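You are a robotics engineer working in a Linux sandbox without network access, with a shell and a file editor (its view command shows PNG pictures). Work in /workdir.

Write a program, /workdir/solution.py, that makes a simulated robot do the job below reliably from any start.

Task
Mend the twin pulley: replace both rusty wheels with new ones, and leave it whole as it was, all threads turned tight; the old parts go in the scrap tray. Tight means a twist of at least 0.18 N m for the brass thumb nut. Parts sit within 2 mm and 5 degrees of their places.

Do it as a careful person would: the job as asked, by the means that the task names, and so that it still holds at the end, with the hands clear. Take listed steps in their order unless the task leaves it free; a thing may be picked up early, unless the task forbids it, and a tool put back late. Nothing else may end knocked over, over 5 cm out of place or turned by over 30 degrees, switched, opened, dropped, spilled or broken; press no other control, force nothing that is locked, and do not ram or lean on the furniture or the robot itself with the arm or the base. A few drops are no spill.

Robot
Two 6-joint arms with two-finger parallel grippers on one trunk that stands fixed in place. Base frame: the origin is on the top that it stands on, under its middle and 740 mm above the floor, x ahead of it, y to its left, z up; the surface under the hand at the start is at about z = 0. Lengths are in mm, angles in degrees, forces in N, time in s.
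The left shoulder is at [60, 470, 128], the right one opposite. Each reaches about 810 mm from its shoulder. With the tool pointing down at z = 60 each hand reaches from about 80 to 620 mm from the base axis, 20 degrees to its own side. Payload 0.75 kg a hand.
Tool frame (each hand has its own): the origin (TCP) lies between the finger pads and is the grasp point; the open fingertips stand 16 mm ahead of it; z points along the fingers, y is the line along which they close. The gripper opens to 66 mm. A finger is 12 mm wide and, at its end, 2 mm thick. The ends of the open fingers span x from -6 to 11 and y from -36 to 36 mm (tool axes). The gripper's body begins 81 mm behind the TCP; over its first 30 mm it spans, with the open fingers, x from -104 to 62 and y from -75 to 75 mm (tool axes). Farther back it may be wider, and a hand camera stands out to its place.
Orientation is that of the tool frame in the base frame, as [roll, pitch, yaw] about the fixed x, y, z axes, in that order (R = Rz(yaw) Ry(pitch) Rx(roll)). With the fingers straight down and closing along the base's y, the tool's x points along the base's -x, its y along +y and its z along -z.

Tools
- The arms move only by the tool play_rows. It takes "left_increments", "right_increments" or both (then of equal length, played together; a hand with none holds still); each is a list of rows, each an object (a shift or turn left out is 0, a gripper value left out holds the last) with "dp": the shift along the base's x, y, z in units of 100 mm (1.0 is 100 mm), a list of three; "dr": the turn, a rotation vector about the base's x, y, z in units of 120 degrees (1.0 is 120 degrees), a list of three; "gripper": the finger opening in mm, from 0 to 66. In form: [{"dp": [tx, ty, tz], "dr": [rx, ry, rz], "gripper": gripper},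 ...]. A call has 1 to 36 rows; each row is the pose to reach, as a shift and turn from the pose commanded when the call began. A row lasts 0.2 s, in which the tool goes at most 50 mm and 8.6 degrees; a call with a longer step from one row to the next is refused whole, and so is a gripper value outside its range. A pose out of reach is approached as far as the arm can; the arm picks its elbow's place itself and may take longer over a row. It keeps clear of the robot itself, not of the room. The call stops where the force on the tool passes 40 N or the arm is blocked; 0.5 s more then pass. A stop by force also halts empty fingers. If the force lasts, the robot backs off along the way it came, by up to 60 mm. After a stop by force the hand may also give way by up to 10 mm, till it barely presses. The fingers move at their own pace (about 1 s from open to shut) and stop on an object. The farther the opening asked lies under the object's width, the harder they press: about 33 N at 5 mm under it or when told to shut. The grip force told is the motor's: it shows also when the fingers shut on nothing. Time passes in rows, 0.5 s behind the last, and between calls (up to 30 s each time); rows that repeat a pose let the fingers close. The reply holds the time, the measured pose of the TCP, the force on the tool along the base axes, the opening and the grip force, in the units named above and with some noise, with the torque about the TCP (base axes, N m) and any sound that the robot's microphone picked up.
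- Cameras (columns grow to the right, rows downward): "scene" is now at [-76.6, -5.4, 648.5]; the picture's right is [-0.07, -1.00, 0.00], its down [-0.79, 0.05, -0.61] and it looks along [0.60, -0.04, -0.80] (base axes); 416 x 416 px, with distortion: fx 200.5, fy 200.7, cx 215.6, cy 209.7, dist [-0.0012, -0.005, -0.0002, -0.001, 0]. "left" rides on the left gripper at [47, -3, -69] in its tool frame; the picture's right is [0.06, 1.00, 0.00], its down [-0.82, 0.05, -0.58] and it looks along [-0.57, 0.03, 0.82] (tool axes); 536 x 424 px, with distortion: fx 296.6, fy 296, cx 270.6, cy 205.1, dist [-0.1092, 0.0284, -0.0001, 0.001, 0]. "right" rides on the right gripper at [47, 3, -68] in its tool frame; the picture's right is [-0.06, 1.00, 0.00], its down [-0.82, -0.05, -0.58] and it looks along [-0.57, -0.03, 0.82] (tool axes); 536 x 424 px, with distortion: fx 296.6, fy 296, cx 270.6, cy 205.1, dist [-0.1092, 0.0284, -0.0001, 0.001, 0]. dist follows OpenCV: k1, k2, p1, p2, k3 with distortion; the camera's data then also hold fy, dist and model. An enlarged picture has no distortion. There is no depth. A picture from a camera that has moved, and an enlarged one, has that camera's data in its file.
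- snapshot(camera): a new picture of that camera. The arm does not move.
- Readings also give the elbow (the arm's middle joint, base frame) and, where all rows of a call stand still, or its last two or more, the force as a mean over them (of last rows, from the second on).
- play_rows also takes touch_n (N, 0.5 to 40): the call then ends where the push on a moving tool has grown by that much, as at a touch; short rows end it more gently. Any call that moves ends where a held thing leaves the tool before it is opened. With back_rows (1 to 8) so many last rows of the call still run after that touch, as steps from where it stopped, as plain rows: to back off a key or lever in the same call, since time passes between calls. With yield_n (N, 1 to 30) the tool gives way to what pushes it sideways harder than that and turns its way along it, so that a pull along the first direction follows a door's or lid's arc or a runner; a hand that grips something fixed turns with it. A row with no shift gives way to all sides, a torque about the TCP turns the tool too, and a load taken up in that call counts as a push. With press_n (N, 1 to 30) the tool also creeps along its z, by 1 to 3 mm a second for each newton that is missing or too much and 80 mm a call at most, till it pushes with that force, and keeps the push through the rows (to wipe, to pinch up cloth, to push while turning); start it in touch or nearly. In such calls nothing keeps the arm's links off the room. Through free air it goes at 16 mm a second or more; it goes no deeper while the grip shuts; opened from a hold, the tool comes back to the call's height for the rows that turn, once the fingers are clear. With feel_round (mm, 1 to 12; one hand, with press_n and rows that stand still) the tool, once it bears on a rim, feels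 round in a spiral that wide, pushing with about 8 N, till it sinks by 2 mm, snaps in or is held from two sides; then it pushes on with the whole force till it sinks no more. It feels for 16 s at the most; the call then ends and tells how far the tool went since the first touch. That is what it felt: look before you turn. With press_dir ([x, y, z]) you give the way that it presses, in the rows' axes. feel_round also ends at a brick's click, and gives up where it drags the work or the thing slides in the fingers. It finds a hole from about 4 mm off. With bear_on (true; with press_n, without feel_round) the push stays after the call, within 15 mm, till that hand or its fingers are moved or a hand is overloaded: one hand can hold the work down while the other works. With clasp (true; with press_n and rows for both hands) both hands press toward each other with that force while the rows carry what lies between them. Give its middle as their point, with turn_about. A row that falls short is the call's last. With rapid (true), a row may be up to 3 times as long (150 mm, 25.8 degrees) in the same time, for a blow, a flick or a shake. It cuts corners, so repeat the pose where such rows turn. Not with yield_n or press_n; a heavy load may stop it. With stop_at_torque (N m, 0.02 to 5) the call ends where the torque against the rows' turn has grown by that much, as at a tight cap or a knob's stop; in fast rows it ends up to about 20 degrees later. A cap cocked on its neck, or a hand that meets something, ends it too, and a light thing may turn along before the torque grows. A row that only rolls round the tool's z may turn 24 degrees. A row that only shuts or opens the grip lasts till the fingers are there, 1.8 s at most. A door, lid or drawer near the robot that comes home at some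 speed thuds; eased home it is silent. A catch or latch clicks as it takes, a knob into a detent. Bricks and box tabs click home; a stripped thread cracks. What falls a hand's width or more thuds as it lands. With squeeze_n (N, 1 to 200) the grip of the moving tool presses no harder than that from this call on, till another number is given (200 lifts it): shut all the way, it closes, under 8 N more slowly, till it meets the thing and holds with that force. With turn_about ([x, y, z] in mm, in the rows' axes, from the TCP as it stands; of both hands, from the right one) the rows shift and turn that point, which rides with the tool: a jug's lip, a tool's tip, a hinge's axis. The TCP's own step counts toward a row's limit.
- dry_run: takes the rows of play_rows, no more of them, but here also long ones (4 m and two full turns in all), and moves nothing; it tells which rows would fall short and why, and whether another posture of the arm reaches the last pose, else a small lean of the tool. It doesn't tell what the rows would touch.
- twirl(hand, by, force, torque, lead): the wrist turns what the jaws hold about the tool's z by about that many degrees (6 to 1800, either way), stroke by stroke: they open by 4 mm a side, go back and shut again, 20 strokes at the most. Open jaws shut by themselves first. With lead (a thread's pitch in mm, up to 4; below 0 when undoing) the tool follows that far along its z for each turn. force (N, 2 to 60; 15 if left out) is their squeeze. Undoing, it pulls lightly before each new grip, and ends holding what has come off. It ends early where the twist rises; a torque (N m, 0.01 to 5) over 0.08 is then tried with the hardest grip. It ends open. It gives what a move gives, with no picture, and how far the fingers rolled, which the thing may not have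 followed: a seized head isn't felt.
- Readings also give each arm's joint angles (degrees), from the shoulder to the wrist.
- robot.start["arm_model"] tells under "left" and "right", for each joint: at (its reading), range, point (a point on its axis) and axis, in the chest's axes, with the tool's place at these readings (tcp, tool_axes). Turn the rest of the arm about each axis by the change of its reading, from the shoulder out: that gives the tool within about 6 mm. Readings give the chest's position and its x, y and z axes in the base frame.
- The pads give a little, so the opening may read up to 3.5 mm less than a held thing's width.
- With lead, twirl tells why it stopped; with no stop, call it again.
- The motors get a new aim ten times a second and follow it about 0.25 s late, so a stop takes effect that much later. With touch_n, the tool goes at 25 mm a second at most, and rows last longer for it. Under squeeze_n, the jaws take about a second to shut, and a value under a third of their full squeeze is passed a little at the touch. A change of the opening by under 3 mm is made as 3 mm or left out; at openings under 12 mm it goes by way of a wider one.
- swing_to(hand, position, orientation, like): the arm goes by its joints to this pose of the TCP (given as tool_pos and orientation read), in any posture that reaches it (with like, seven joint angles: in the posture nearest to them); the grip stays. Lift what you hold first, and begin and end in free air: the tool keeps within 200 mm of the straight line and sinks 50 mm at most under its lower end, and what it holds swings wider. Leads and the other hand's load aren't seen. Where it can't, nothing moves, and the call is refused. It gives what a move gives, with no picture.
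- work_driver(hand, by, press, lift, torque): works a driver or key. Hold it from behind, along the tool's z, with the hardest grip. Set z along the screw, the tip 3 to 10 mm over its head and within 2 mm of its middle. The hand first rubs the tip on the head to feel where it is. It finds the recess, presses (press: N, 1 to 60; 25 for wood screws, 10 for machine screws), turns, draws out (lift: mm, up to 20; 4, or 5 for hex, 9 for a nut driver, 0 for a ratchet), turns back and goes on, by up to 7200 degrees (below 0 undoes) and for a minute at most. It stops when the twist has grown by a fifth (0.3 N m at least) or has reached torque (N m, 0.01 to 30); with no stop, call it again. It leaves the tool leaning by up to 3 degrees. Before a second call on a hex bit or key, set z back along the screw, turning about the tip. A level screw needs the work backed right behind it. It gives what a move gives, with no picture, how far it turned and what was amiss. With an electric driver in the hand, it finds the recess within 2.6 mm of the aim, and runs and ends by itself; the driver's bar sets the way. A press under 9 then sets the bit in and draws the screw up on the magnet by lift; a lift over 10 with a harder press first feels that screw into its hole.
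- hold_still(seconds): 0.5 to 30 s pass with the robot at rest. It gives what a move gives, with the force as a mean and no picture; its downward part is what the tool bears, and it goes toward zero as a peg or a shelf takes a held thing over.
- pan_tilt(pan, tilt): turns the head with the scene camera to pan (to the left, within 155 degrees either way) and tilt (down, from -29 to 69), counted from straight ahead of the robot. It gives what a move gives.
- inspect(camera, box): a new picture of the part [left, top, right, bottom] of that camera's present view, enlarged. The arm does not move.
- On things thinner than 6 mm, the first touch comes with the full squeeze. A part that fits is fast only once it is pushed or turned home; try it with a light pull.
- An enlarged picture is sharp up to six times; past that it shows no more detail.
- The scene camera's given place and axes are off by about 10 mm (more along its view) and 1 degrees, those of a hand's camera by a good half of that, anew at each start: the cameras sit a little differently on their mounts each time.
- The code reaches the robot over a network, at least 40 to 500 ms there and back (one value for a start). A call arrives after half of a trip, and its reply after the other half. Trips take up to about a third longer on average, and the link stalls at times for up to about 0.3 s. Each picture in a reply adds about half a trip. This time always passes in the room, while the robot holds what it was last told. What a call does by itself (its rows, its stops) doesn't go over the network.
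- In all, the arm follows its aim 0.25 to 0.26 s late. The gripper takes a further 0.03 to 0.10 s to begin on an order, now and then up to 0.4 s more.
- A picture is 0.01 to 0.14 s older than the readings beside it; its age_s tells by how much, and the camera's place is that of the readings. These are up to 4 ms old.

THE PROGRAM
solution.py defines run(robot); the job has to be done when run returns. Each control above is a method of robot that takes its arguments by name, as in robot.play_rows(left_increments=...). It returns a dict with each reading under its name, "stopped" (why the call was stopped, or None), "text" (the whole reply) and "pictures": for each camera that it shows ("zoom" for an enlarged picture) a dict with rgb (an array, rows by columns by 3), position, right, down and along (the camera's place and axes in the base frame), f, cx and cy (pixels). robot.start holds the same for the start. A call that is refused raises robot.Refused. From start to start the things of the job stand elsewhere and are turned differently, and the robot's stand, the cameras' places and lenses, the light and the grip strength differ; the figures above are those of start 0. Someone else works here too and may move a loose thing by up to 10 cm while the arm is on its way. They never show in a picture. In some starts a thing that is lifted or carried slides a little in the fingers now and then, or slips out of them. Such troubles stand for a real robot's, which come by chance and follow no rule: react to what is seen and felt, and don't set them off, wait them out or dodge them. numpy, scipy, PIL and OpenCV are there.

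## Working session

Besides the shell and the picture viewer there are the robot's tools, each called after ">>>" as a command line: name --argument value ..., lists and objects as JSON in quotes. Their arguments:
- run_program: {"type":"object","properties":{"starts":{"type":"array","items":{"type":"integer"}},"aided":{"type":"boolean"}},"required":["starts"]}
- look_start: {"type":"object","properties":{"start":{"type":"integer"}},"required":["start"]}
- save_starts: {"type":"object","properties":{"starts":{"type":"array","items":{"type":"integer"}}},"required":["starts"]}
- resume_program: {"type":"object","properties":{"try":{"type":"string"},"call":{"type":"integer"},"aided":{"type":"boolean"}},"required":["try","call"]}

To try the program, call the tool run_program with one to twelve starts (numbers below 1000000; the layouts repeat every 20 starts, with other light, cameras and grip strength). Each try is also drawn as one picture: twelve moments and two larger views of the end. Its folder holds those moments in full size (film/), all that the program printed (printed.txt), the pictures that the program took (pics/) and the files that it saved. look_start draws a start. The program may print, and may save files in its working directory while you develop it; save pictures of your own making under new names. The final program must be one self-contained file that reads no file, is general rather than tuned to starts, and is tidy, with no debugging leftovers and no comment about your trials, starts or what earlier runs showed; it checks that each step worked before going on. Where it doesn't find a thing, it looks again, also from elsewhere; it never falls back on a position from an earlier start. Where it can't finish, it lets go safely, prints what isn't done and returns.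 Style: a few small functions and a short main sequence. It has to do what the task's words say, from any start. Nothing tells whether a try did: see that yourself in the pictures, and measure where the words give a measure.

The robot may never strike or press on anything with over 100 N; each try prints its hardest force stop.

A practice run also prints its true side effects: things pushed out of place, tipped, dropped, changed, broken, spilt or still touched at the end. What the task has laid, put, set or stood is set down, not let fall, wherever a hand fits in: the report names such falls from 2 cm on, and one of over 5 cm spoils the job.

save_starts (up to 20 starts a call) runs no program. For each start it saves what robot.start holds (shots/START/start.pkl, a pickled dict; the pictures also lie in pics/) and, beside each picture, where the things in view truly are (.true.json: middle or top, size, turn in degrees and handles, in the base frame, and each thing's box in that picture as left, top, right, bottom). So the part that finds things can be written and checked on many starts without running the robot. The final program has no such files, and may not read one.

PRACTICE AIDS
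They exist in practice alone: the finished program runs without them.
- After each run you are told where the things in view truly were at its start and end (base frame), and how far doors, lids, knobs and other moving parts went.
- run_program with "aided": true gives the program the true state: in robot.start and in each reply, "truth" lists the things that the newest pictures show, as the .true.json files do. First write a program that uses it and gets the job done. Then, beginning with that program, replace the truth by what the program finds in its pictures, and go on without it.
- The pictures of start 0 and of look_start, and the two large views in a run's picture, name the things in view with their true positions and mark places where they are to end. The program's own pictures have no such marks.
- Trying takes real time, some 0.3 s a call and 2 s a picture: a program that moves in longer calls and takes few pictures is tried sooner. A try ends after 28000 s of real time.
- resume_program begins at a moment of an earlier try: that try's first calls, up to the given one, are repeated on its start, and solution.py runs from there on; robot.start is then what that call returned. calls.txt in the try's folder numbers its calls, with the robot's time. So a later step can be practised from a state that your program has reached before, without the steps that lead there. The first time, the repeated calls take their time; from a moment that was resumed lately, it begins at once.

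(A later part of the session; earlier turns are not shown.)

```bash
cd /workdir && ls && cat build.sh && wc -l src/*.py && cat src/d_bench.py
```

```text
build.sh
dev
pics
runs
shots
solution.py
src
start0
#!/bin/bash
cd /workdir
if [ "$1" = final ]; then cat src/[a-z]_*.py | grep -v '#D$' > solution.py; else cat src/[a-z]_*.py dev/harness.py $1 > solution.py; fi
python3 -c "import ast;ast.parse(open('solution.py').read())" && wc -l solution.py
  229 src/a_geom.py
  180 src/b_view.py
  300 src/c_hand.py
  325 src/d_bench.py
  440 src/e_job.py
 1474 total


# ---------------------------------------------------------------- the bench and what lies on it

PANS, LEANS, MAST_RADIUS = (0, -20, 20), (-42, 38), 35.0
BODY = [(x, side * y, -81) for x, y in ((-104, 30), (-70, 50), (-35, 75), (35, 75), (62, 30)) for side in (-1, 1)]


@dataclass(eq=False)
class Part:
    """A thing to handle.  Its place is the middle of its underside; seat is that point in the pulley's frame.
    Its state is seated, held, loose, scrapped, lost, or fallen (found again, and perhaps leaning on something).
    Setbacks counts the troubles with it since it was last taken."""
    name: str
    shape: Shape
    seat: tuple = None
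    red: bool = False
    place: np.ndarray = None
    state: str = "loose"
    setbacks: int = 0

    @property
    def opening(self):
        return min(WIDE_OPEN, self.shape.size[1] + (11 if self.state == "fallen" else 17))

    @property
    def middle(self):
        return apply(self.place, (0, 0, self.shape.size[2] / 2))

    @property
    def elusive(self):
        """Whether a search for it has to make do with a poor match."""
        return self.setbacks > 1

    def squared(self, facing):
        """Its pose once fingers that face this way have shut on it."""
        return self.shape.posed(self.middle, facing, pitch_of(self.place, facing))

    def grasp(self, facing, lean=0):
        """The tool's pose for holding it in the middle of the pads; the cover is held clear of a brass tab."""
        seated = self.state == "seated"
        along, ahead, depth = {COVER: (-25, 0, 2), COLLAR: (0, 3.7, 2), NUT: (0, 2 if seated else 3, 2.5),
                               WHEEL: (0, 3, 1 if seated else 4), TRAY: (0, 0, 0)}[self.shape]
        spot = apply(self.squared(facing), (along, 0, self.shape.size[2] / 2))
        return leaning(spot, facing, lean) @ pointing_down((ahead, 0, TIP - depth - tilt_of(self.place) / 25))

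    def lookout(self, facing):
        """The tool's pose at travelling height from which the hand camera sees all of it."""
        lost = self.state == "lost"
        ahead, height = min(-20 * lost, 20 - self.shape.size[0] / 2), HOVER + 25 * (lost or self.shape is TRAY)
        return upright((*self.place[:2, 3], 0), facing) @ pointing_down((ahead, 0, height))

    def doubts(self, guess):
        """How far from a guess a look may find it: the doubt, span, turns, scales and tries of a search."""
        yaws, turn = ((0,), 0.1) if self.shape.round else (range(-15, 16, 5), 15)
        if on_edge(guess):
            return (3, 10, 10, 12, 2, 0.1), 35, [(yaw, 0, 0) for yaw in (-12, 0, 12)], (1,), 3
        if self.state != "lost":
            doubt = (25, 25, 10, 8, 8, turn) if self.state == "fallen" else (25, 25, 5, 1, 1, turn)
            return doubt, 70, [(0, 0, yaw) for yaw in yaws], (0.95, 1, 1.05), 3
        leans = [(0, 0)] + [by * heading(way) for by in (16, 33, 50) for way in range(0, 360, 45)]
        turns = [(*lean, 2.5 * yaw) for lean in leans for yaw in yaws]
        return (60, 60, 30, 15, 15, 3 * turn), 100, turns, (1, 0.91, 0.82, 0.74), 16


class Bench:
    """What is known of the table: the pulley, the tray, the parts, and where there is room."""

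    def __init__(self, robot):
        self.robot, self.parts = robot, []
        self.room_high = norm(Plan.GRID * np.where(Plan.GRID[..., :1] < 0, (0, 1), 1), axis=-1) - MAST_RADIUS
        self.hands = [Hand(robot, name, self.room_high) for name in ("left", "right")]
        self.pulley = self.tray = self.room_low = self.first_plan = None
        self.scene_error = np.eye(4)

    def rest(self, but=None):
        """Take the hands up and aside."""
        for hand in self.hands:
            home = pointing_down((280, hand.side * 430, 270))
            if hand is not but and norm(hand.tool[:3, 3] - home[:3, 3]) > 50:
                hand.rise()
                hand.move(home)

    def seat(self, part, yaw=90):
        return self.pulley @ upright(part.seat, yaw)

    def travel(self, hand, goal, opening=None):
        """Take one hand to a pose over the table, or as near as it reaches, with the other out of its way."""
        wrist = apply(goal, WRIST)[:2]
        short = heading(hand.bearing(wrist)) * min(0, REACH + 10 - hand.distance(wrist))
        self.rest(but=hand)
        hand.rise()
        hand.move(pose((*short, 0)) @ goal, opening=None if hand.part else opening)

    def survey(self, pan=0):
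        """A map of the table from enlarged pictures of the scene camera."""
        self.rest()
        self.robot.pan_tilt(pan=pan, tilt=58)
        size = np.tile(self.robot.start["pictures"]["scene"]["rgb"].shape[1::-1], 2)
        boxes = [np.int32((u, v, u + 0.34, v + 0.31) * size).tolist() for u in (0, 0.33, 0.66) for v in (0.33, 0.63)]
        views = [View(self.robot.inspect(camera="scene", box=box)["pictures"]["zoom"]) for box in boxes]
        for view in views:
            view.T = inv(self.scene_error) @ view.T
        return Plan(views)

    def overlook(self, hand, xy):
        """A map of the table round a point, from high above it with a hand's camera."""
        shoulder, out = (*(hand.shoulder + hand.shift[:2]), 0), np.clip(hand.distance(xy) - 50, 220, 450)
        self.travel(hand, upright(shoulder, hand.bearing(xy)) @ pointing_down((out, 0, 270)), WIDE_OPEN)
        return Plan([hand.look()])

    def map_room(self, plan):
        """Distances to all else on the table, for the fingers, and to tall things, for the gripper's body."""
        def distance_to(mask):
            outside, inside = (cv2.distanceTransform(np.uint8(m), cv2.DIST_L2, 5) for m in (mask == 0, mask != 0))
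            return (outside - inside) * Plan.CELL

        apart = self.gap(Plan.GRID) > 22
        other = np.uint8(((plan.filled > 0.5) | ~plan.seen) & apart)
        self.room_low = distance_to(cv2.morphologyEx(other, cv2.MORPH_OPEN, np.ones((3, 3), np.uint8)))
        tall = (self.room_low < -30) | np.any([hand.distance(Plan.GRID) < 70 for hand in self.hands], axis=0)
        self.room_high[:] = np.minimum(self.room_high, distance_to(tall))
        self.first_plan, plan.seen = plan, plan.seen & apart

    def others(self, but):
        """The tray and the parts, as far as they lie at known places."""
        things = (self.tray, *self.parts) if self.tray else self.parts
        return [thing for thing in things if thing is not but and thing.state not in ("held", "lost")]

    def gap(self, xy, but=None, level=-np.inf):
        """How far these points lie from what the pulley, the tray and the parts have above that level."""
        gaps = [thing.shape.gap(thing.place, xy, level) for thing in self.others(but)]
        return np.min([FRAME.gap(self.pulley, xy, level), *gaps], axis=0)

    def clearance(self, xy, but=None, level=-np.inf):
        """Like gap, with all else that is on the table."""
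        return np.minimum(self.room_low[Plan.cells(xy)], self.gap(xy, but, level))

    def unexplained(self, but=None, near=5, near_tall=50):
        """For the cells of a map: 0 where a hand reaches and no other known thing is near, else -1."""
        in_reach = np.any([hand.reaches(Plan.GRID, LEANING_GAIN) for hand in self.hands], axis=0)
        return -1.0 * ((self.gap(Plan.GRID, but) < near) | (self.room_high < near_tall) | ~in_reach)

    def in_tray(self, part):
        return TRAY.gap(self.tray.place, part.middle[:2]) < -15

    def room(self, tool, opening, part):
        """How far the points round the fingers lie from all but this part, with the tool at that pose.
        To take a thing from the tray they have to be inside its walls."""
        points = apply(tool, finger_hull(opening))
        xy, z = points[:, :2], points[:, 2]
        room = self.clearance(xy, part, z + 4)
        return np.where(self.in_tray(part) & (z < 32), np.minimum(room, -5 - TRAY.gap(self.tray.place, xy)), room)

    def ease(self, hand, tool, opening, part):
        """How well a tool pose suits a hand: in reach, with room for the fingers and the body, the wrist unrolled."""
        room, body, wrist = self.room(tool, opening, part).clip(-20, 20), apply(tool, BODY), apply(tool, WRIST)[:2]
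        xy, z = body[:, :2], body[:, 2]
        above = np.minimum(self.room_high[Plan.cells(xy)], self.gap(xy, part, z - 15)).clip(-10, 25)
        roll = abs(wrapped(yaw_of(tool) + 180 - hand.bearing(tool[:2, 3])))
        strain = roll / 30 + max(0, roll - 140) + max(0, 200 - hand.distance(wrist)) / 3
        return 1.5 * room.min() + room.mean() + above.min() + above.mean() - strain - 200 * (not hand.reaches(wrist, 8))

    def approach(self, hand, part):
        """The way for the hand to face at a part and how far to lean, for the most ease and with its pads square to it.
        A part that lies face down in the open is taken leaning to the side, which is half of turning it over;
        one that is hard to find is looked at from a fresh side each time."""
        def merit(way):
            grasp = part.grasp(*way)
            askew, fresh = abs(part.place[:3, 2] @ grasp[:3, 1]), heading(way[0] + 140 * part.setbacks)[0]
            return (self.ease(hand, grasp, part.opening, part) - 60 * askew - 6 * abs(way[1]) ** 0.5
                    + 30 * fresh * (part.elusive and part.state == "lost"))

        bearing, along = hand.bearing(part.place[:2, 3]), yaw_of(self.pulley)
        if part.state == "seated":
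            return min(along - 90, along + 90, key=lambda yaw: abs(wrapped(yaw - bearing))), 0
        if part.state == "loose" and part.place[2, 2] < -0.5:
            return bearing + 90 * hand.side, LEANS[1]
        yaws = np.arange(0, 360, 10) if part.shape.round else yaw_of(part.place) + np.array([0, 180])
        leans = (0,) if part is self.tray or part.state == "held" else (0, -16, -32, 16, 32)
        return max(product(yaws, leans), key=merit)

    def facing(self, hand, part):
        return self.approach(hand, part)[0]

    def free_spot(self, part, hands, radius):
        """A clear place on the mat near the pulley, in reach of these hands and, if it can be, of no other."""
        xy = Plan.GRID
        merit = (self.clearance(xy, part) - radius).clip(None, 42) + 0.4 * self.room_high.clip(0, 100 + radius)
        merit -= 0.03 * norm(xy - self.pulley[:2, 3], axis=-1) + (30 - xy[..., 0]).clip(0)
        for hand in self.hands:
            far = hand.distance(xy)
            if hand in hands:
                merit -= 3 * (far - REACH + 12).clip(0) + 0.03 * (far - 470).clip(0) + (230 - far).clip(0)
            else:
                merit -= 0.15 * (REACH + 60 - far).clip(0, 80)
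        return xy[np.unravel_index(merit.argmax(), merit.shape)]

    def hand_for(self, *points):
        """The hand that best reaches all these points of the table, else the first of them."""
        def stretch(hand):
            if all(hand.reaches(xy) for xy in points):
                return max(hand.distance(xy) for xy in points)
            return 1000 + hand.distance(points[0]) + 1000 * (not hand.reaches(points[0], LEANING_GAIN))
        return min(self.hands, key=stretch)

    def blockers(self, hand, view, *but):
        """The parts that may hide edges from a hand's camera, as shapes with their poses in its frame."""
        seated = [(part.shape, inv(view.T) @ part.place) for part in self.parts
                  if part.state == "seated" and part not in (*but, hand.part)]
        return seated + ([(hand.part.shape, inv(hand.mount) @ hand.held)] if hand.part else [])

    def sight(self, hand, doubted=None):
        """Find where the hand truly is from how its camera sees the pulley, with its cover if that is surely on."""
        covers = [part for part in self.parts if part.shape is COVER and part.state == "seated"
                  and part not in (doubted, hand.part) and part.place[2, 3] < part.seat[2] + 1]
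        shape = COVERED_FRAME if covers else FRAME
        doubt, turns, scales = (8, 8, 8, 2.5, 2.5, 2.5), [(0, 0, yaw) for yaw in (-4, 0, 4)], (0.94, 1, 1.06)
        for _ in range(2):
            view = hand.look()
            blockers = self.blockers(hand, view, *covers)
            T, agree = view.search(shape, inv(view.T) @ self.pulley, doubt, 80, turns, scales, blockers=blockers)[0]
            if agree < 0.85:
                T, agree = view.fit(shape, T, doubt, blockers)
            trace('frame', view, shape, T, agree, self.pulley @ inv(T), view.T)  #D
            if agree > 0.55:
                hand.correct(self.pulley @ inv(T))
                view.T = hand.tool @ hand.mount
                return view
        raise Trouble(f"the {hand.name} camera does not make out the pulley")

    def sight_from_afar(self, hand):
        """Like sight, for a hand that may be a long way from where it is thought to be."""
        xy = self.pulley[:2, 3]
        near = -1.0 * (norm(Plan.GRID - xy, axis=-1) > 120)
        for seen in self.overlook(hand, xy).find(FRAME, yaw=yaw_of(self.pulley), bonus=near)[:1]:
            hand.shift[:2] += xy - seen[:2, 3]
            say('afar', xy - seen[:2, 3], yaw_of(seen))  #D
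        self.sight(hand)

    def guesses(self, view, part):
        """Poses that a part may have at about its place: one that fell may be on its edge, the nut also face down."""
        shape, xy = part.shape, part.place[:2, 3]
        guesses = [] if part.state == "lost" else [part.place]
        if part.state == "lost" or on_edge(part.place):
            guesses.append(upright((*xy, 0), yaw_of(part.place)))
        if part.state != "loose" and shape is NUT:
            guesses.append(guesses[-1] @ pose((0, 0, shape.size[2]), spin([0, 180, 0])))
        if part.state == "lost" and shape.round:
            bonus = self.unexplained(but=part) - (norm(Plan.GRID - xy, axis=-1) > 80) - 0.15
            treads = Plan([view], level=0.85 * shape.size[0]).find(shape.tread(), part.red, bonus=bonus)
            guesses += [shape.resting(T[:3, 3], yaw_of(T) + 90, 90) for T in treads[:1]]
        return guesses

    def plausible(self, part, guess, seen):
        """Whether the part can lie there: borne and propped, not inside something, and not where its twin is."""
        higher, steeper = {"lost": (75, 64), "fallen": (16, 25), "loose": (16, 8)}[part.state]
        radius, height = part.shape.size[0] / 2, part.shape.size[2]
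        xy, z = np.split(apply(seen, (0, 0, height / 2)), [2])
        under = z[0] - part.shape.half_height(seen)
        offs = [(seen - twin.place)[:3, 3] for twin in self.others(part) if twin.shape is part.shape]
        return (-16 < (seen - guess)[2, 3] < higher and tilt_of(inv(guess) @ seen) < steeper
                and (self.gap(xy, part, under - 14) < radius if under > 16 else under > -14)
                and (self.clearance(xy, part) < radius + 8 or not 28 < tilt_of(seen) < 65)
                and self.gap(xy, part, max(TRAY_FLOOR, under + 12)) > -5
                and all(norm(off[:2]) > radius or off[2] > height + (-5 if part.elusive else 6) for off in offs))

    def spot(self, hand, part):
        """Look for a part that is off its seat at about its place; if it is there, learn just how it lies."""
        view, fits = hand.look(), []
        blockers = self.blockers(hand, view) + [(FRAME, inv(view.T) @ self.pulley)]
        for twin in self.others(part) if part.state == "lost" and part.setbacks % 2 else ():
            if twin.shape is part.shape:
                paint(view.known, view.project(apply(inv(view.T) @ twin.place, 1.15 * twin.shape.edges[:, :3])))
        NOTES.append(dict(call=len(SPY.log), what='setup', shape='FRAME', T=inv(view.T) @ self.pulley, agree=0, view=view.T, blind=np.packbits(view.blind), guess=part.place, state=part.state, name=part.name, parts=[(p.name, p.state, p.place) for p in self.parts]))  #D
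        for guess in self.guesses(view, part):
            shape, wide = part.shape.looks(guess), (part.state == "lost" or on_edge(part.place)) and not on_edge(guess)
            for T, agree in view.search(shape, inv(view.T) @ guess, *part.doubts(guess), blockers):
                sure = agree > (0.58 if part.elusive else 0.74) and view.faces(shape, T, blockers) if wide else agree > 0.55
                if sure and self.plausible(part, guess, view.T @ T):
                    fits.append((agree - tilt_of(view.T @ T) / 300 + 0.06 * (guess[2, 2] < -0.5), view.T @ T))
        if not fits: say('  ~ spot', part.name, part.state, 'nothing', *([SPY.true(part.name[-6:])] if part.state == 'fallen' else []))  #D
        if fits:
            seen = max(fits, key=lambda fit: fit[0])[1]
            trace('spot ' + part.name, view, part.shape, inv(view.T) @ seen, max(f[0] for f in fits) + tilt_of(seen) / 300, seen, part.place)  #D
            if part.state != "loose": say('   seen', seen[:3, 3], np.degrees(np.arccos(seen[2, 2].clip(-1, 1))), SPY.true(part.name[-6:]))  #D
            part.place, part.state = seen, "loose" if part.state == "loose" else "fallen"
            if part.state == "loose" or tilt_of(seen) < 5:
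                part.place = part.shape.posed(part.middle, yaw_of(seen), 180 * (seen[2, 2] < 0))
        return bool(fits)

    def whereabouts(self, part, hand):
        """Places where a part may be: where it was, then what a hand's camera and the scene camera show."""
        last = part.place
        yield raised(last, part.shape.size[2] / 2 - part.middle[2]) if part.state == "loose" else last
        for make_plan in (lambda: self.overlook(hand, last[:2, 3]), self.survey, lambda: self.survey(pan=-20)):
            bonus = self.unexplained(but=part) - norm(Plan.GRID - last[:2, 3], axis=-1).clip(0, 300) / 2000
            yield from make_plan().find(part.shape, part.red, yaw_of(last), bonus)[:2]
        for y in (-70, 0, 70) if part.state == "lost" else ():
            yield upright(apply(self.pulley, (0, y, 0)), yaw_of(last))

    def strays(self, part):
        """The point of the table, if any, where something lies that was not there at first and is no known thing."""
        between_arms = abs(Plan.GRID[..., 1]) < 385
        novelty = self.survey().novelty(self.first_plan) * between_arms + self.unexplained(part, 15, 5)
        return Plan.GRID[novelty >= max(0.35, novelty.max())][:1]

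    def locate(self, part, *aims, using=None):
        """Bring a hand over a part that is off its seat, wherever it now lies, and give that hand: the one named,
        or else one that also reaches these aims.  A lost part has to be seen twice."""
        last, state = part.place, part.state
        for part.place in self.whereabouts(part, using or self.hand_for(last[:2, 3], *aims)):
            for _ in range(2 if state == "lost" else 1):
                hand = using or self.hand_for(part.place[:2, 3], *aims)
                if not hand.reaches(part.place[:2, 3], LEANING_GAIN):
                    break
                opening = WIDE_OPEN if part.state == "lost" else part.opening
                self.travel(hand, part.lookout(self.facing(hand, part)), opening)
                if not self.spot(hand, part):
                    break
            else:
                return hand
            part.state = state = "lost" if state == "fallen" else state
        part.place, part.state = last, "loose" if part is self.tray else "lost"
        raise Trouble(f"the {part.name} is nowhere to be seen")
```

```bash
cd /workdir && cat src/e_job.py
```

```text
# ---------------------------------------------------------------- getting one's bearings

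def check_cameras(bench):
    """Take the hands up and aside, and find how their cameras sit."""
    for hand in bench.hands:
        hand.move(raised(hand.tool, max(0, 270 - hand.tool[2, 3])), opening=WIDE_OPEN)
    bench.rest()
    for hand in bench.hands:
        if not hand.calibrate():
            hand.roll(35)
            raise Trouble(f"the {hand.name} camera does not make out its fingers")


def find_pulley(bench, *parts):
    """Find the pulley with the scene camera and both hands' cameras; their difference corrects the scene camera."""
    for pan in PANS:
        for bench.pulley in bench.survey(pan).find(FRAME)[:1]:
            for hand in bench.hands:
                bench.sight_from_afar(hand)
            bench.scene_error = pose((*np.mean([hand.shift[:2] for hand in bench.hands], axis=0), 0))
            bench.pulley, bench.parts = inv(bench.scene_error) @ bench.pulley, list(parts)
            for hand in bench.hands:
                hand.shift -= bench.scene_error[:3, 3]
            for part in parts:
                part.state, part.place = "seated", bench.seat(part)
            say('pulley', bench.pulley[:2, 3], yaw_of(bench.pulley), bench.scene_error[:2, 3], [(h.shift, h.bend[3:]) for h in bench.hands])  #D
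            return
    raise Trouble("the pulley is not in sight")


def find_tray_and_spares(bench, *wheels):
    """Find the scrap tray and the two new wheels, and map the free room on the mat."""
    for pan in PANS:
        plan, bench.tray = bench.survey(pan), None
        for place in plan.find(TRAY, red=True, yaw=90)[:1]:
            bench.tray = Part("scrap tray", TRAY, red=True, place=place)
            places = plan.find(WHEEL, bonus=bench.unexplained())
            say('survey', place[:2, 3], [w[:2, 3] for w in places])  #D
            if len(places) >= 2:
                for wheel, place in zip(wheels, sorted(places[:2], key=lambda T: T[1, 3])):
                    wheel.place = place
                bench.parts += wheels
                return bench.map_room(plan)
    raise Trouble("the tray and two new wheels are not all in sight")


def go_over(bench, hand, xy, facing, opening=None):
    """Bring the hand over a point of the pulley, and find where it truly is."""
    bench.travel(hand, pointing_down((*xy, HOVER), facing), opening)
    try:
        bench.sight(hand)
    except Trouble:
        bench.sight_from_afar(hand)
        raise


def measure(bench, hand, part):
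    """Measure the height at which a part sits on its pin."""
    view = bench.sight(hand, doubted=part)
    blockers = bench.blockers(hand, view, part) + [(FRAME, inv(view.T) @ bench.pulley)]
    T, agree = view.search(part.shape, inv(view.T) @ part.place, (0.1, 0.1, 6, 1, 1, 1), 30, blockers=blockers)[0]
    trace('measure ' + part.name, view, part.shape, T, agree, view.T @ T, part.place)  #D
    off = (view.T @ T - part.place)[:3, 3]
    if agree < 0.45 or norm(off[:2]) > 2:
        part.state, part.place = "lost", raised(part.place, -part.place[2, 3])
        raise Trouble(f"the {part.name} is not on its pin")
    part.place = raised(part.place, off[2])


# ---------------------------------------------------------------- handling

def grip(bench, hand, part, facing, lean=0):
    """Lower the open fingers round a part close below them, and shut them on it."""
    def look():
        if part.state == "seated":
            bench.sight(hand)
        elif part.shape is NUT:
            bench.spot(hand, part)

    def aim():
        return part.grasp(facing, lean)

    hand.line_up(aim, look, gap=22 if part.state == "fallen" else 6, tolerance=1.2 if part.shape is NUT else 1.8)
    hand.feel((hand.tool - aim())[2, 3])
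    for _ in range(2):
        miss = (aim() - hand.tool)[:3, 3]
        if norm(miss[:2]) > 1 or miss[2] > 2:
            hand.nudge(miss[:2].clip(-4, 4), down=min(0, 1.5 - miss[2]), pressing=False)
    hand.take(part, facing)


def pick(bench, part, *aims):
    """Take a part off its pin or from where it lies, with a hand that also reaches these aims if one does."""
    hand = bench.hand_for(part.place[:2, 3], *aims) if part.state == "seated" else bench.locate(part, *aims)
    facing, lean = bench.approach(hand, part)
    grasp = part.grasp(facing, lean)
    if lean: say('LEAN', part.name, part.state, facing, lean, hand.distance(part.place[:2, 3]))  #D
    if part.state == "seated":
        go_over(bench, hand, grasp[:2, 3], facing, part.opening)
    else:
        hand.move(raised(grasp, HOVER - grasp[2, 3]), opening=part.opening)
        hand.move(raised(grasp, 26), pace=25 if part.state == "loose" else 12)
        if not bench.spot(hand, part):
            part.state = "lost"
            raise Trouble(f"the {part.name} is no longer under the hand")
    grip(bench, hand, part, facing, lean)
    part.state, part.setbacks = "held", 0
    hand.rise(9 if part.place[2, 3] > 10 else None)
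    return hand


def set_down(hand, spot, facing, leeway=9.0):
    """Set the held part down on a level surface, as nearly face up as the hand can lean; tells whether it touched
    within leeway of that spot.  A part that is left leaning tips onto its face or its edge."""
    part, pitch = hand.part, hand.pitch
    pitch -= np.clip(pitch, -LEANS[1], -LEANS[0]) * (abs(pitch) < 160)
    place = part.shape.resting(spot, facing, pitch)
    hand.carry(raised(place, HOVER - TIP - spot[2]))
    hand.look()
    touch = raised(place, max(0, spot[2] - apply(place @ inv(hand.held), (0, 0, TIP))[2]))
    hand.carry(hand.above(touch, 22))
    hand.carry(hand.above(touch, 9), pace=8)
    hand.feel((hand.load - touch)[2, 3] + 12)
    say('set down', part.name, hand.load[:3, 3], touch[2, 3], pitch, tilt_of(hand.tool), hand.force)  #D
    clear = (hand.load - touch)[2, 3] < leeway + 25 * (part.state == "lost" or tilt_of(place) > 5)
    if clear:
        part.state = "lost" if part.state == "lost" else "loose" if tilt_of(place) < 5 else "fallen"
        part.place = part.shape.resting((*hand.load[:2, 3], spot[2]), facing, 90 * round(pitch / 90 * 0.85))
        hand.release()
    hand.rise()
    return clear


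def park(bench, hand, *other_hands):
    """Set the held part down on a free spot of the mat, in reach of the other hands as well.  To turn a part
    the hand needs more room, and leans to the side."""
    part, turning = hand.part, abs(hand.pitch) > 20
    for _ in range(3):
        xy = bench.free_spot(part, [hand, *other_hands], 80 if turning else part.shape.size[0] / 2)
        part.place = upright((*xy, 0), yaw_of(hand.load))
        if set_down(hand, (*xy, 0), hand.bearing(xy) + 90 * hand.side if turning else bench.facing(hand, part)):
            return
        bench.room_low = np.minimum(bench.room_low, norm(Plan.GRID - xy, axis=-1) - 40)
    raise Trouble(f"there is no clear spot for the {part.name}")


def fetch(bench, part, aim):
    """Get a part face up into a hand that reaches the point aim, by way of the mat if need be; gives that hand."""
    for _ in range(8):
        hand = pick(bench, part, aim)
        if hand.reaches(aim, 5) and abs(hand.pitch) < 7:
            return hand
        park(bench, hand, bench.hand_for(aim))
    raise Trouble(f"no hand can bring the {part.name} to its place")


def enter(bench, hand, goal, depth):
    """Press the part lightly on the pin's top and slide it about until its hole has sunk by depth over the pin."""
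    hand.nudge(down=(hand.load - goal)[2, 3] + 4)
    for attempt in range(9):
        bench.sight(hand)
        off = (hand.load - goal)[:3, 3]
        say('enter', off, hand.force)  #D
        if off[2] < -depth:
            return True
        aside = 0.25 * max(0, attempt - 1) * heading(137.5 * attempt)
        hand.nudge(aside - off[:2], down=1.5 * (attempt < 6 and hand.push < 5))
    return False


def thread(bench, hand, top, depth, facing):
    """Put the held part's hole over its pin, whose top is at that height; gives the part's pose on its seat."""
    part = hand.part
    goal = upright((*bench.seat(part)[:2, 3], top), facing)
    go_over(bench, hand, (goal @ inv(hand.held))[:2, 3], facing)
    for _ in range(3):
        hand.line_up(lambda: goal, lambda: bench.sight(hand), gap=4, tolerance=1.0)
        if enter(bench, hand, goal, depth):
            return raised(goal, part.seat[2] - top)
        hand.move(raised(hand.tool, 12))
    raise Trouble(f"the {part.name} does not go onto its pin")


# ---------------------------------------------------------------- the steps for wheels, collars and cover

def set_aside(bench, part):
    """Lay a part on the mat, unless it is there already, and see that it lies there."""
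    if part.state != "loose":
        park(bench, pick(bench, part))
    bench.locate(part)


def scrap(bench, wheel):
    """Lay an old wheel in a free half of the tray, the far one first, and see that it lies there."""
    if wheel.state != "scrapped":
        hand = fetch(bench, wheel, bench.tray.place[:2, 3])
        bench.locate(bench.tray, using=hand)
        halves = apply(bench.tray.place, [(x, 0, TRAY_FLOOR) for x in (-40, 40)])
        spot = max(halves, key=lambda p: bench.gap(p[:2], level=p[2] + 1) + 0.05 * norm(p - bench.pulley[:3, 3]))
        if not set_down(hand, spot, bench.facing(hand, bench.tray), leeway=18):
            raise Trouble(f"the {wheel.name} does not reach the tray's floor")
        bench.locate(wheel, using=hand)
        if not bench.in_tray(wheel):
            raise Trouble(f"the {wheel.name} is not in the tray")
        wheel.state = "scrapped"


def put_on(bench, part):
    """Slide a part down its pin, let go, and see that it sits on its seat."""
    hand = fetch(bench, part, bench.seat(part)[:2, 3])
    facing = bench.facing(hand, Part(part.name, part.shape, place=bench.seat(part), state="seated"))
    seat = thread(bench, hand, STUD_TOP if part.shape is COVER else PIN_TOP, 2.0, facing)
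    for wiggle in (0, 1.5, -1.5, 0):
        hand.carry(raised(seat, 1) @ upright((0, 0, 0), wiggle), pace=5)
        hand.feel((hand.load - seat)[2, 3] + 1)
        bench.sight(hand)
        say('slid', (inv(seat) @ hand.load)[:3, 3], tilt_of(hand.load), hand.force)  #D
        if (hand.load - seat)[2, 3] < 3:
            break
    part.state, part.place = "seated", seat
    hand.release()
    hand.move(raised(hand.tool, 30))
    measure(bench, hand, part)
    if (part.place - seat)[2, 3] > 1.7:
        raise Trouble(f"the {part.name} does not sit on its seat")
    part.place = seat


# ---------------------------------------------------------------- the steps for the nut

STROKE, THREAD_END, TIGHT = 320.0, 64.5, 0.18


def wind_back(bench, hand, nut, way):
    """Roll the open hand back over the nut for a stroke that way round, measure the nut's height and grip it."""
    facing = hand.bearing(nut.place[:2, 3]) - way * STROKE / 2
    hand.nudge(down=min(0, (hand.tool - nut.grasp(facing))[2, 3] - 7), pressing=False)
    hand.move(hand.above(nut.grasp(facing), 8), opening=nut.opening)
    measure(bench, hand, nut)
    say('nut height', nut.place[2, 3], SPY.true('nut'))  #D
    grip(bench, hand, nut, facing)


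def comes_off(bench, hand):
    """Pull on the gripped nut, and see whether it leaves the stud."""
    hand.feel(-10, force=10)
    bench.sight(hand)
    say('pulled', hand.load[2, 3], hand.force)  #D
    if hand.load[2, 3] > THREAD_END + 2 and hand.grips:
        hand.part.state, hand.part.setbacks = "held", 0
        hand.rise()
        return True
    hand.part.state = "seated"
    hand.release()
    return False


def unscrew(bench, nut):
    """Turn the nut off stroke by stroke, and put it down."""
    if nut.state != "seated":
        return
    hand = bench.hand_for(nut.place[:2, 3])
    go_over(bench, hand, nut.place[:2, 3], yaw_of(bench.pulley), nut.opening)
    for _ in range(14):
        wind_back(bench, hand, nut, 1)
        hand.roll(STROKE)
        if nut.place[2, 3] < THREAD_END - 3.5:
            hand.release()
        elif comes_off(bench, hand):
            return park(bench, hand)
    raise Trouble("the brass thumb nut does not come off")


def start_thread(bench, nut):
    """Set the nut on the stud, give it a first stroke and make sure that the thread has taken it."""
    xy = bench.pulley[:2, 3]
    hand = fetch(bench, nut, xy)
    thread(bench, hand, STUD_TOP, 1.2, hand.bearing(xy) + STROKE / 2)
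    say('held', hand.held[:3, 3], tilt_of(hand.held), tilt_of(hand.tool))  #D
    hand.feel(3, force=4)
    hand.roll(-STROKE, pace=12)
    nut.place = upright((*xy, THREAD_END - 1))
    if comes_off(bench, hand):
        raise Trouble("the brass thumb nut does not take the thread")


def tighten(hand, idle):
    """Turn the gripped nut on in small steps until it is well tight or the fingers slip round it; gives the
    greatest twist beyond the idle twist of the wrist's friction."""
    turned, strained, best = 0, 0, 0.0
    while turned < STROKE and strained < 15 and best < 1.8 * TIGHT:
        step = 3 if hand.twist - idle > 0.08 or best > 0.15 or turned < 6 else 12
        hand.roll(-step, pace=6)
        turned, best = turned + step, max(best, hand.twist - idle)
        strained += best > 0.15
        say('twist', turned, hand.twist - idle, hand.opening, [t['yaw'] for t in SPY.truth or [] if 'nut' in t['name']])  #D
    return best


def screw_on(bench, nut):
    """Put the nut on the stud, run it down and tighten it; a second grip has to find it tight as well."""
    if nut.state != "seated":
        start_thread(bench, nut)
    hand, idle, twists = bench.hand_for(nut.place[:2, 3]), [], []
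    go_over(bench, hand, nut.place[:2, 3], yaw_of(bench.pulley), nut.opening)
    for _ in range(14):
        wind_back(bench, hand, nut, -1)
        if nut.place[2, 3] > nut.seat[2] + 2:
            hand.roll(-STROKE)
            idle.append(hand.twist)
        else:
            twists.append(tighten(hand, np.median(idle or 0.08)))
        hand.release()
        if len(twists) > 1 and min(twists[-2:]) > 1.3 * TIGHT:
            return print(f"the brass thumb nut is tightened with {twists[-1]:.2f} N m")
    raise Trouble("the brass thumb nut does not get tight")


# ---------------------------------------------------------------- trouble, and the job

def empty(bench, hand):
    """Put down what the hand holds, and take it up.  After a slip the fingers may have caught a pin instead."""
    if hand.part and (hand.part.state == "seated" or hand.part.state == "lost"
                      and hand.tool[2, 3] < STUD_TOP + TIP and hand.feel(-8, force=12)):
        hand.release()
    hand.rise(9)
    if hand.part:
        park(bench, hand)


def draw_out(bench, hand, part):
    """Press the shut fingertips on a part in a tight spot, and draw it toward the open."""
    def openness(way):
        return bench.clearance(top[:2] + np.outer((6, 12, 24), way), part, part.middle[2] + 2).clip(None, 60).sum()

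    top = part.middle + (0, 0, part.shape.half_height(part.place) + TIP)
    way = max((heading(yaw) for yaw in range(0, 360, 15)), key=openness)
    poses = [pointing_down(top, hand.bearing(top[:2]) + roll) @ pose((-3.8, 0, 0)) for roll in range(-120, 121, 15)]
    goal = max(poses, key=lambda T: bench.room(T, 0, part).min())
    hand.move(raised(goal, HOVER - top[2]), opening=0)
    hand.move(hand.above(goal, 14), pace=12)
    hand.feel(24, force=4)
    say('draw', way, hand.tool[:3, 3], top, hand.force)  #D
    for _ in range(5):
        hand.nudge(6 * way, down=1.0 * (hand.push < 6))
        say('drawn', hand.tool[:3, 3], hand.force, SPY.true(part.name[-6:]))  #D
    hand.rise(12)
    part.state, part.place = "lost", upright((*(top[:2] + 30 * way), 0), yaw_of(part.place))


def glean(bench, part):
    """Pinch a part that has rolled up against something, however it lies, and bring it into the open."""
    for xy in bench.strays(part):
        ahead = (3, 10, -4)[part.setbacks % 3]
        poses = [leaning((*xy, 14), yaw, lean) @ pointing_down((ahead, 0, 0))
                 for yaw in range(0, 360, 10) for lean in range(-30, 31, 10)]
        hand, goal = max(product(bench.hands, poses),
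                         key=lambda way: bench.ease(*way, WIDE_OPEN, part) - tilt_of(way[1]) / 5)
        say('glean', xy, hand.name, yaw_of(goal) + 180, goal[:3, 2], bench.ease(hand, goal, WIDE_OPEN, part), SPY.true(part.name[-6:]))  #D
        bench.travel(hand, raised(goal, 90), WIDE_OPEN)
        hand.move(hand.above(goal, 35), pace=12)
        hand.feel(50)
        hand.play([np.zeros(6)], opening=0)
        say('pinched', hand.opening, hand.tool[:3, 3], hand.force)  #D
        part.state, part.place = "lost", upright((*xy, 0))
        if hand.opening > 5:
            hand.part, hand.width, hand.held = part, hand.opening, inv(pointing_down((3, 0, TIP)))
        empty(bench, hand)


def recover(bench, part):
    """Find a part that was lost, and get it to where the fingers fit round it.  It may be back on its own pin;
    an old wheel that cannot be got out of the tray again stays there."""
    if part.setbacks > 2 and not (part.state == "fallen" and bench.in_tray(part)):
        glean(bench, part)
    for _ in range(3):
        hand = bench.locate(part)
        if bench.in_tray(part):
            bench.locate(bench.tray, using=hand)
        off = (part.place - bench.seat(part))[:3, 3]
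        if norm(off[:2]) < 5 and off[2] > -6 and part.place[2, 2] > 0.98:
            part.state, part.place = "seated", raised(bench.seat(part), max(0, off[2]))
        elif bench.in_tray(part) and part.red and part.setbacks > 4:
            part.state = "scrapped"
        elif bench.room(part.grasp(*bench.approach(hand, part)), part.opening, part).min() < 2 * part.setbacks - 4:
            draw_out(bench, hand, part)
        if part.state != "lost":
            break


def persist(bench, step, *parts):
    """Do a step; after trouble, empty the hands, find what fell and try again.  Tells whether it got done."""
    for attempt in range(9):
        try:
            for hand in bench.hands if attempt else ():
                empty(bench, hand)
            for part in bench.parts:
                if part.state == "lost" or part.state == "fallen" and part.setbacks:
                    recover(bench, part)
            step(bench, *parts)
            return True
        except (Trouble, bench.robot.Refused) as trouble:
            print(trouble)
            for part in parts:
                part.setbacks += 1
            if 'nowhere' in str(trouble) and parts and parts[0].setbacks > 6: break  #D
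    return False


def withdraw(bench):
    """Leave the hands empty and clear; a part that cannot be put away is lowered until it rests, and let go."""
    for hand in bench.hands:
        with suppress(Trouble, bench.robot.Refused):
            empty(bench, hand)
        with suppress(Trouble, bench.robot.Refused):
            if hand.part:
                hand.feel(hand.load[2, 3] + 10)
                hand.release()
    with suppress(Trouble, bench.robot.Refused):
        bench.rest()


def run(robot):
    bench = Bench(robot)
    nut, cover = Part("brass thumb nut", NUT, (0, 0, 57)), Part("cover plate", COVER, (0, 0, 49))
    collars = [Part("steel collar", COLLAR, (0, y, 40)) for y in (-PIN_Y, PIN_Y)]
    old_wheels = [Part("rusty wheel", WHEEL, (0, y, 28), red=True) for y in (-PIN_Y, PIN_Y)]
    new_wheels = [Part("new wheel", WHEEL, (0, y, 28)) for y in (-PIN_Y, PIN_Y)]

    steps = [(check_cameras,), (find_pulley, nut, cover, *collars, *old_wheels), (find_tray_and_spares, *new_wheels)]
    steps += [(unscrew, nut)] + [(set_aside, part) for part in (nut, cover, *collars)]
    steps += [(scrap, wheel) for wheel in old_wheels]
    steps += [(put_on, part) for part in (*new_wheels, *collars, cover)] + [(screw_on, nut)]
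    while steps and persist(bench, *steps[0]):
        steps.pop(0)
    withdraw(bench)
    for step, *parts in steps:
        print("not done:", step.__name__.replace("_", " "), ", ".join(part.name for part in parts))
```

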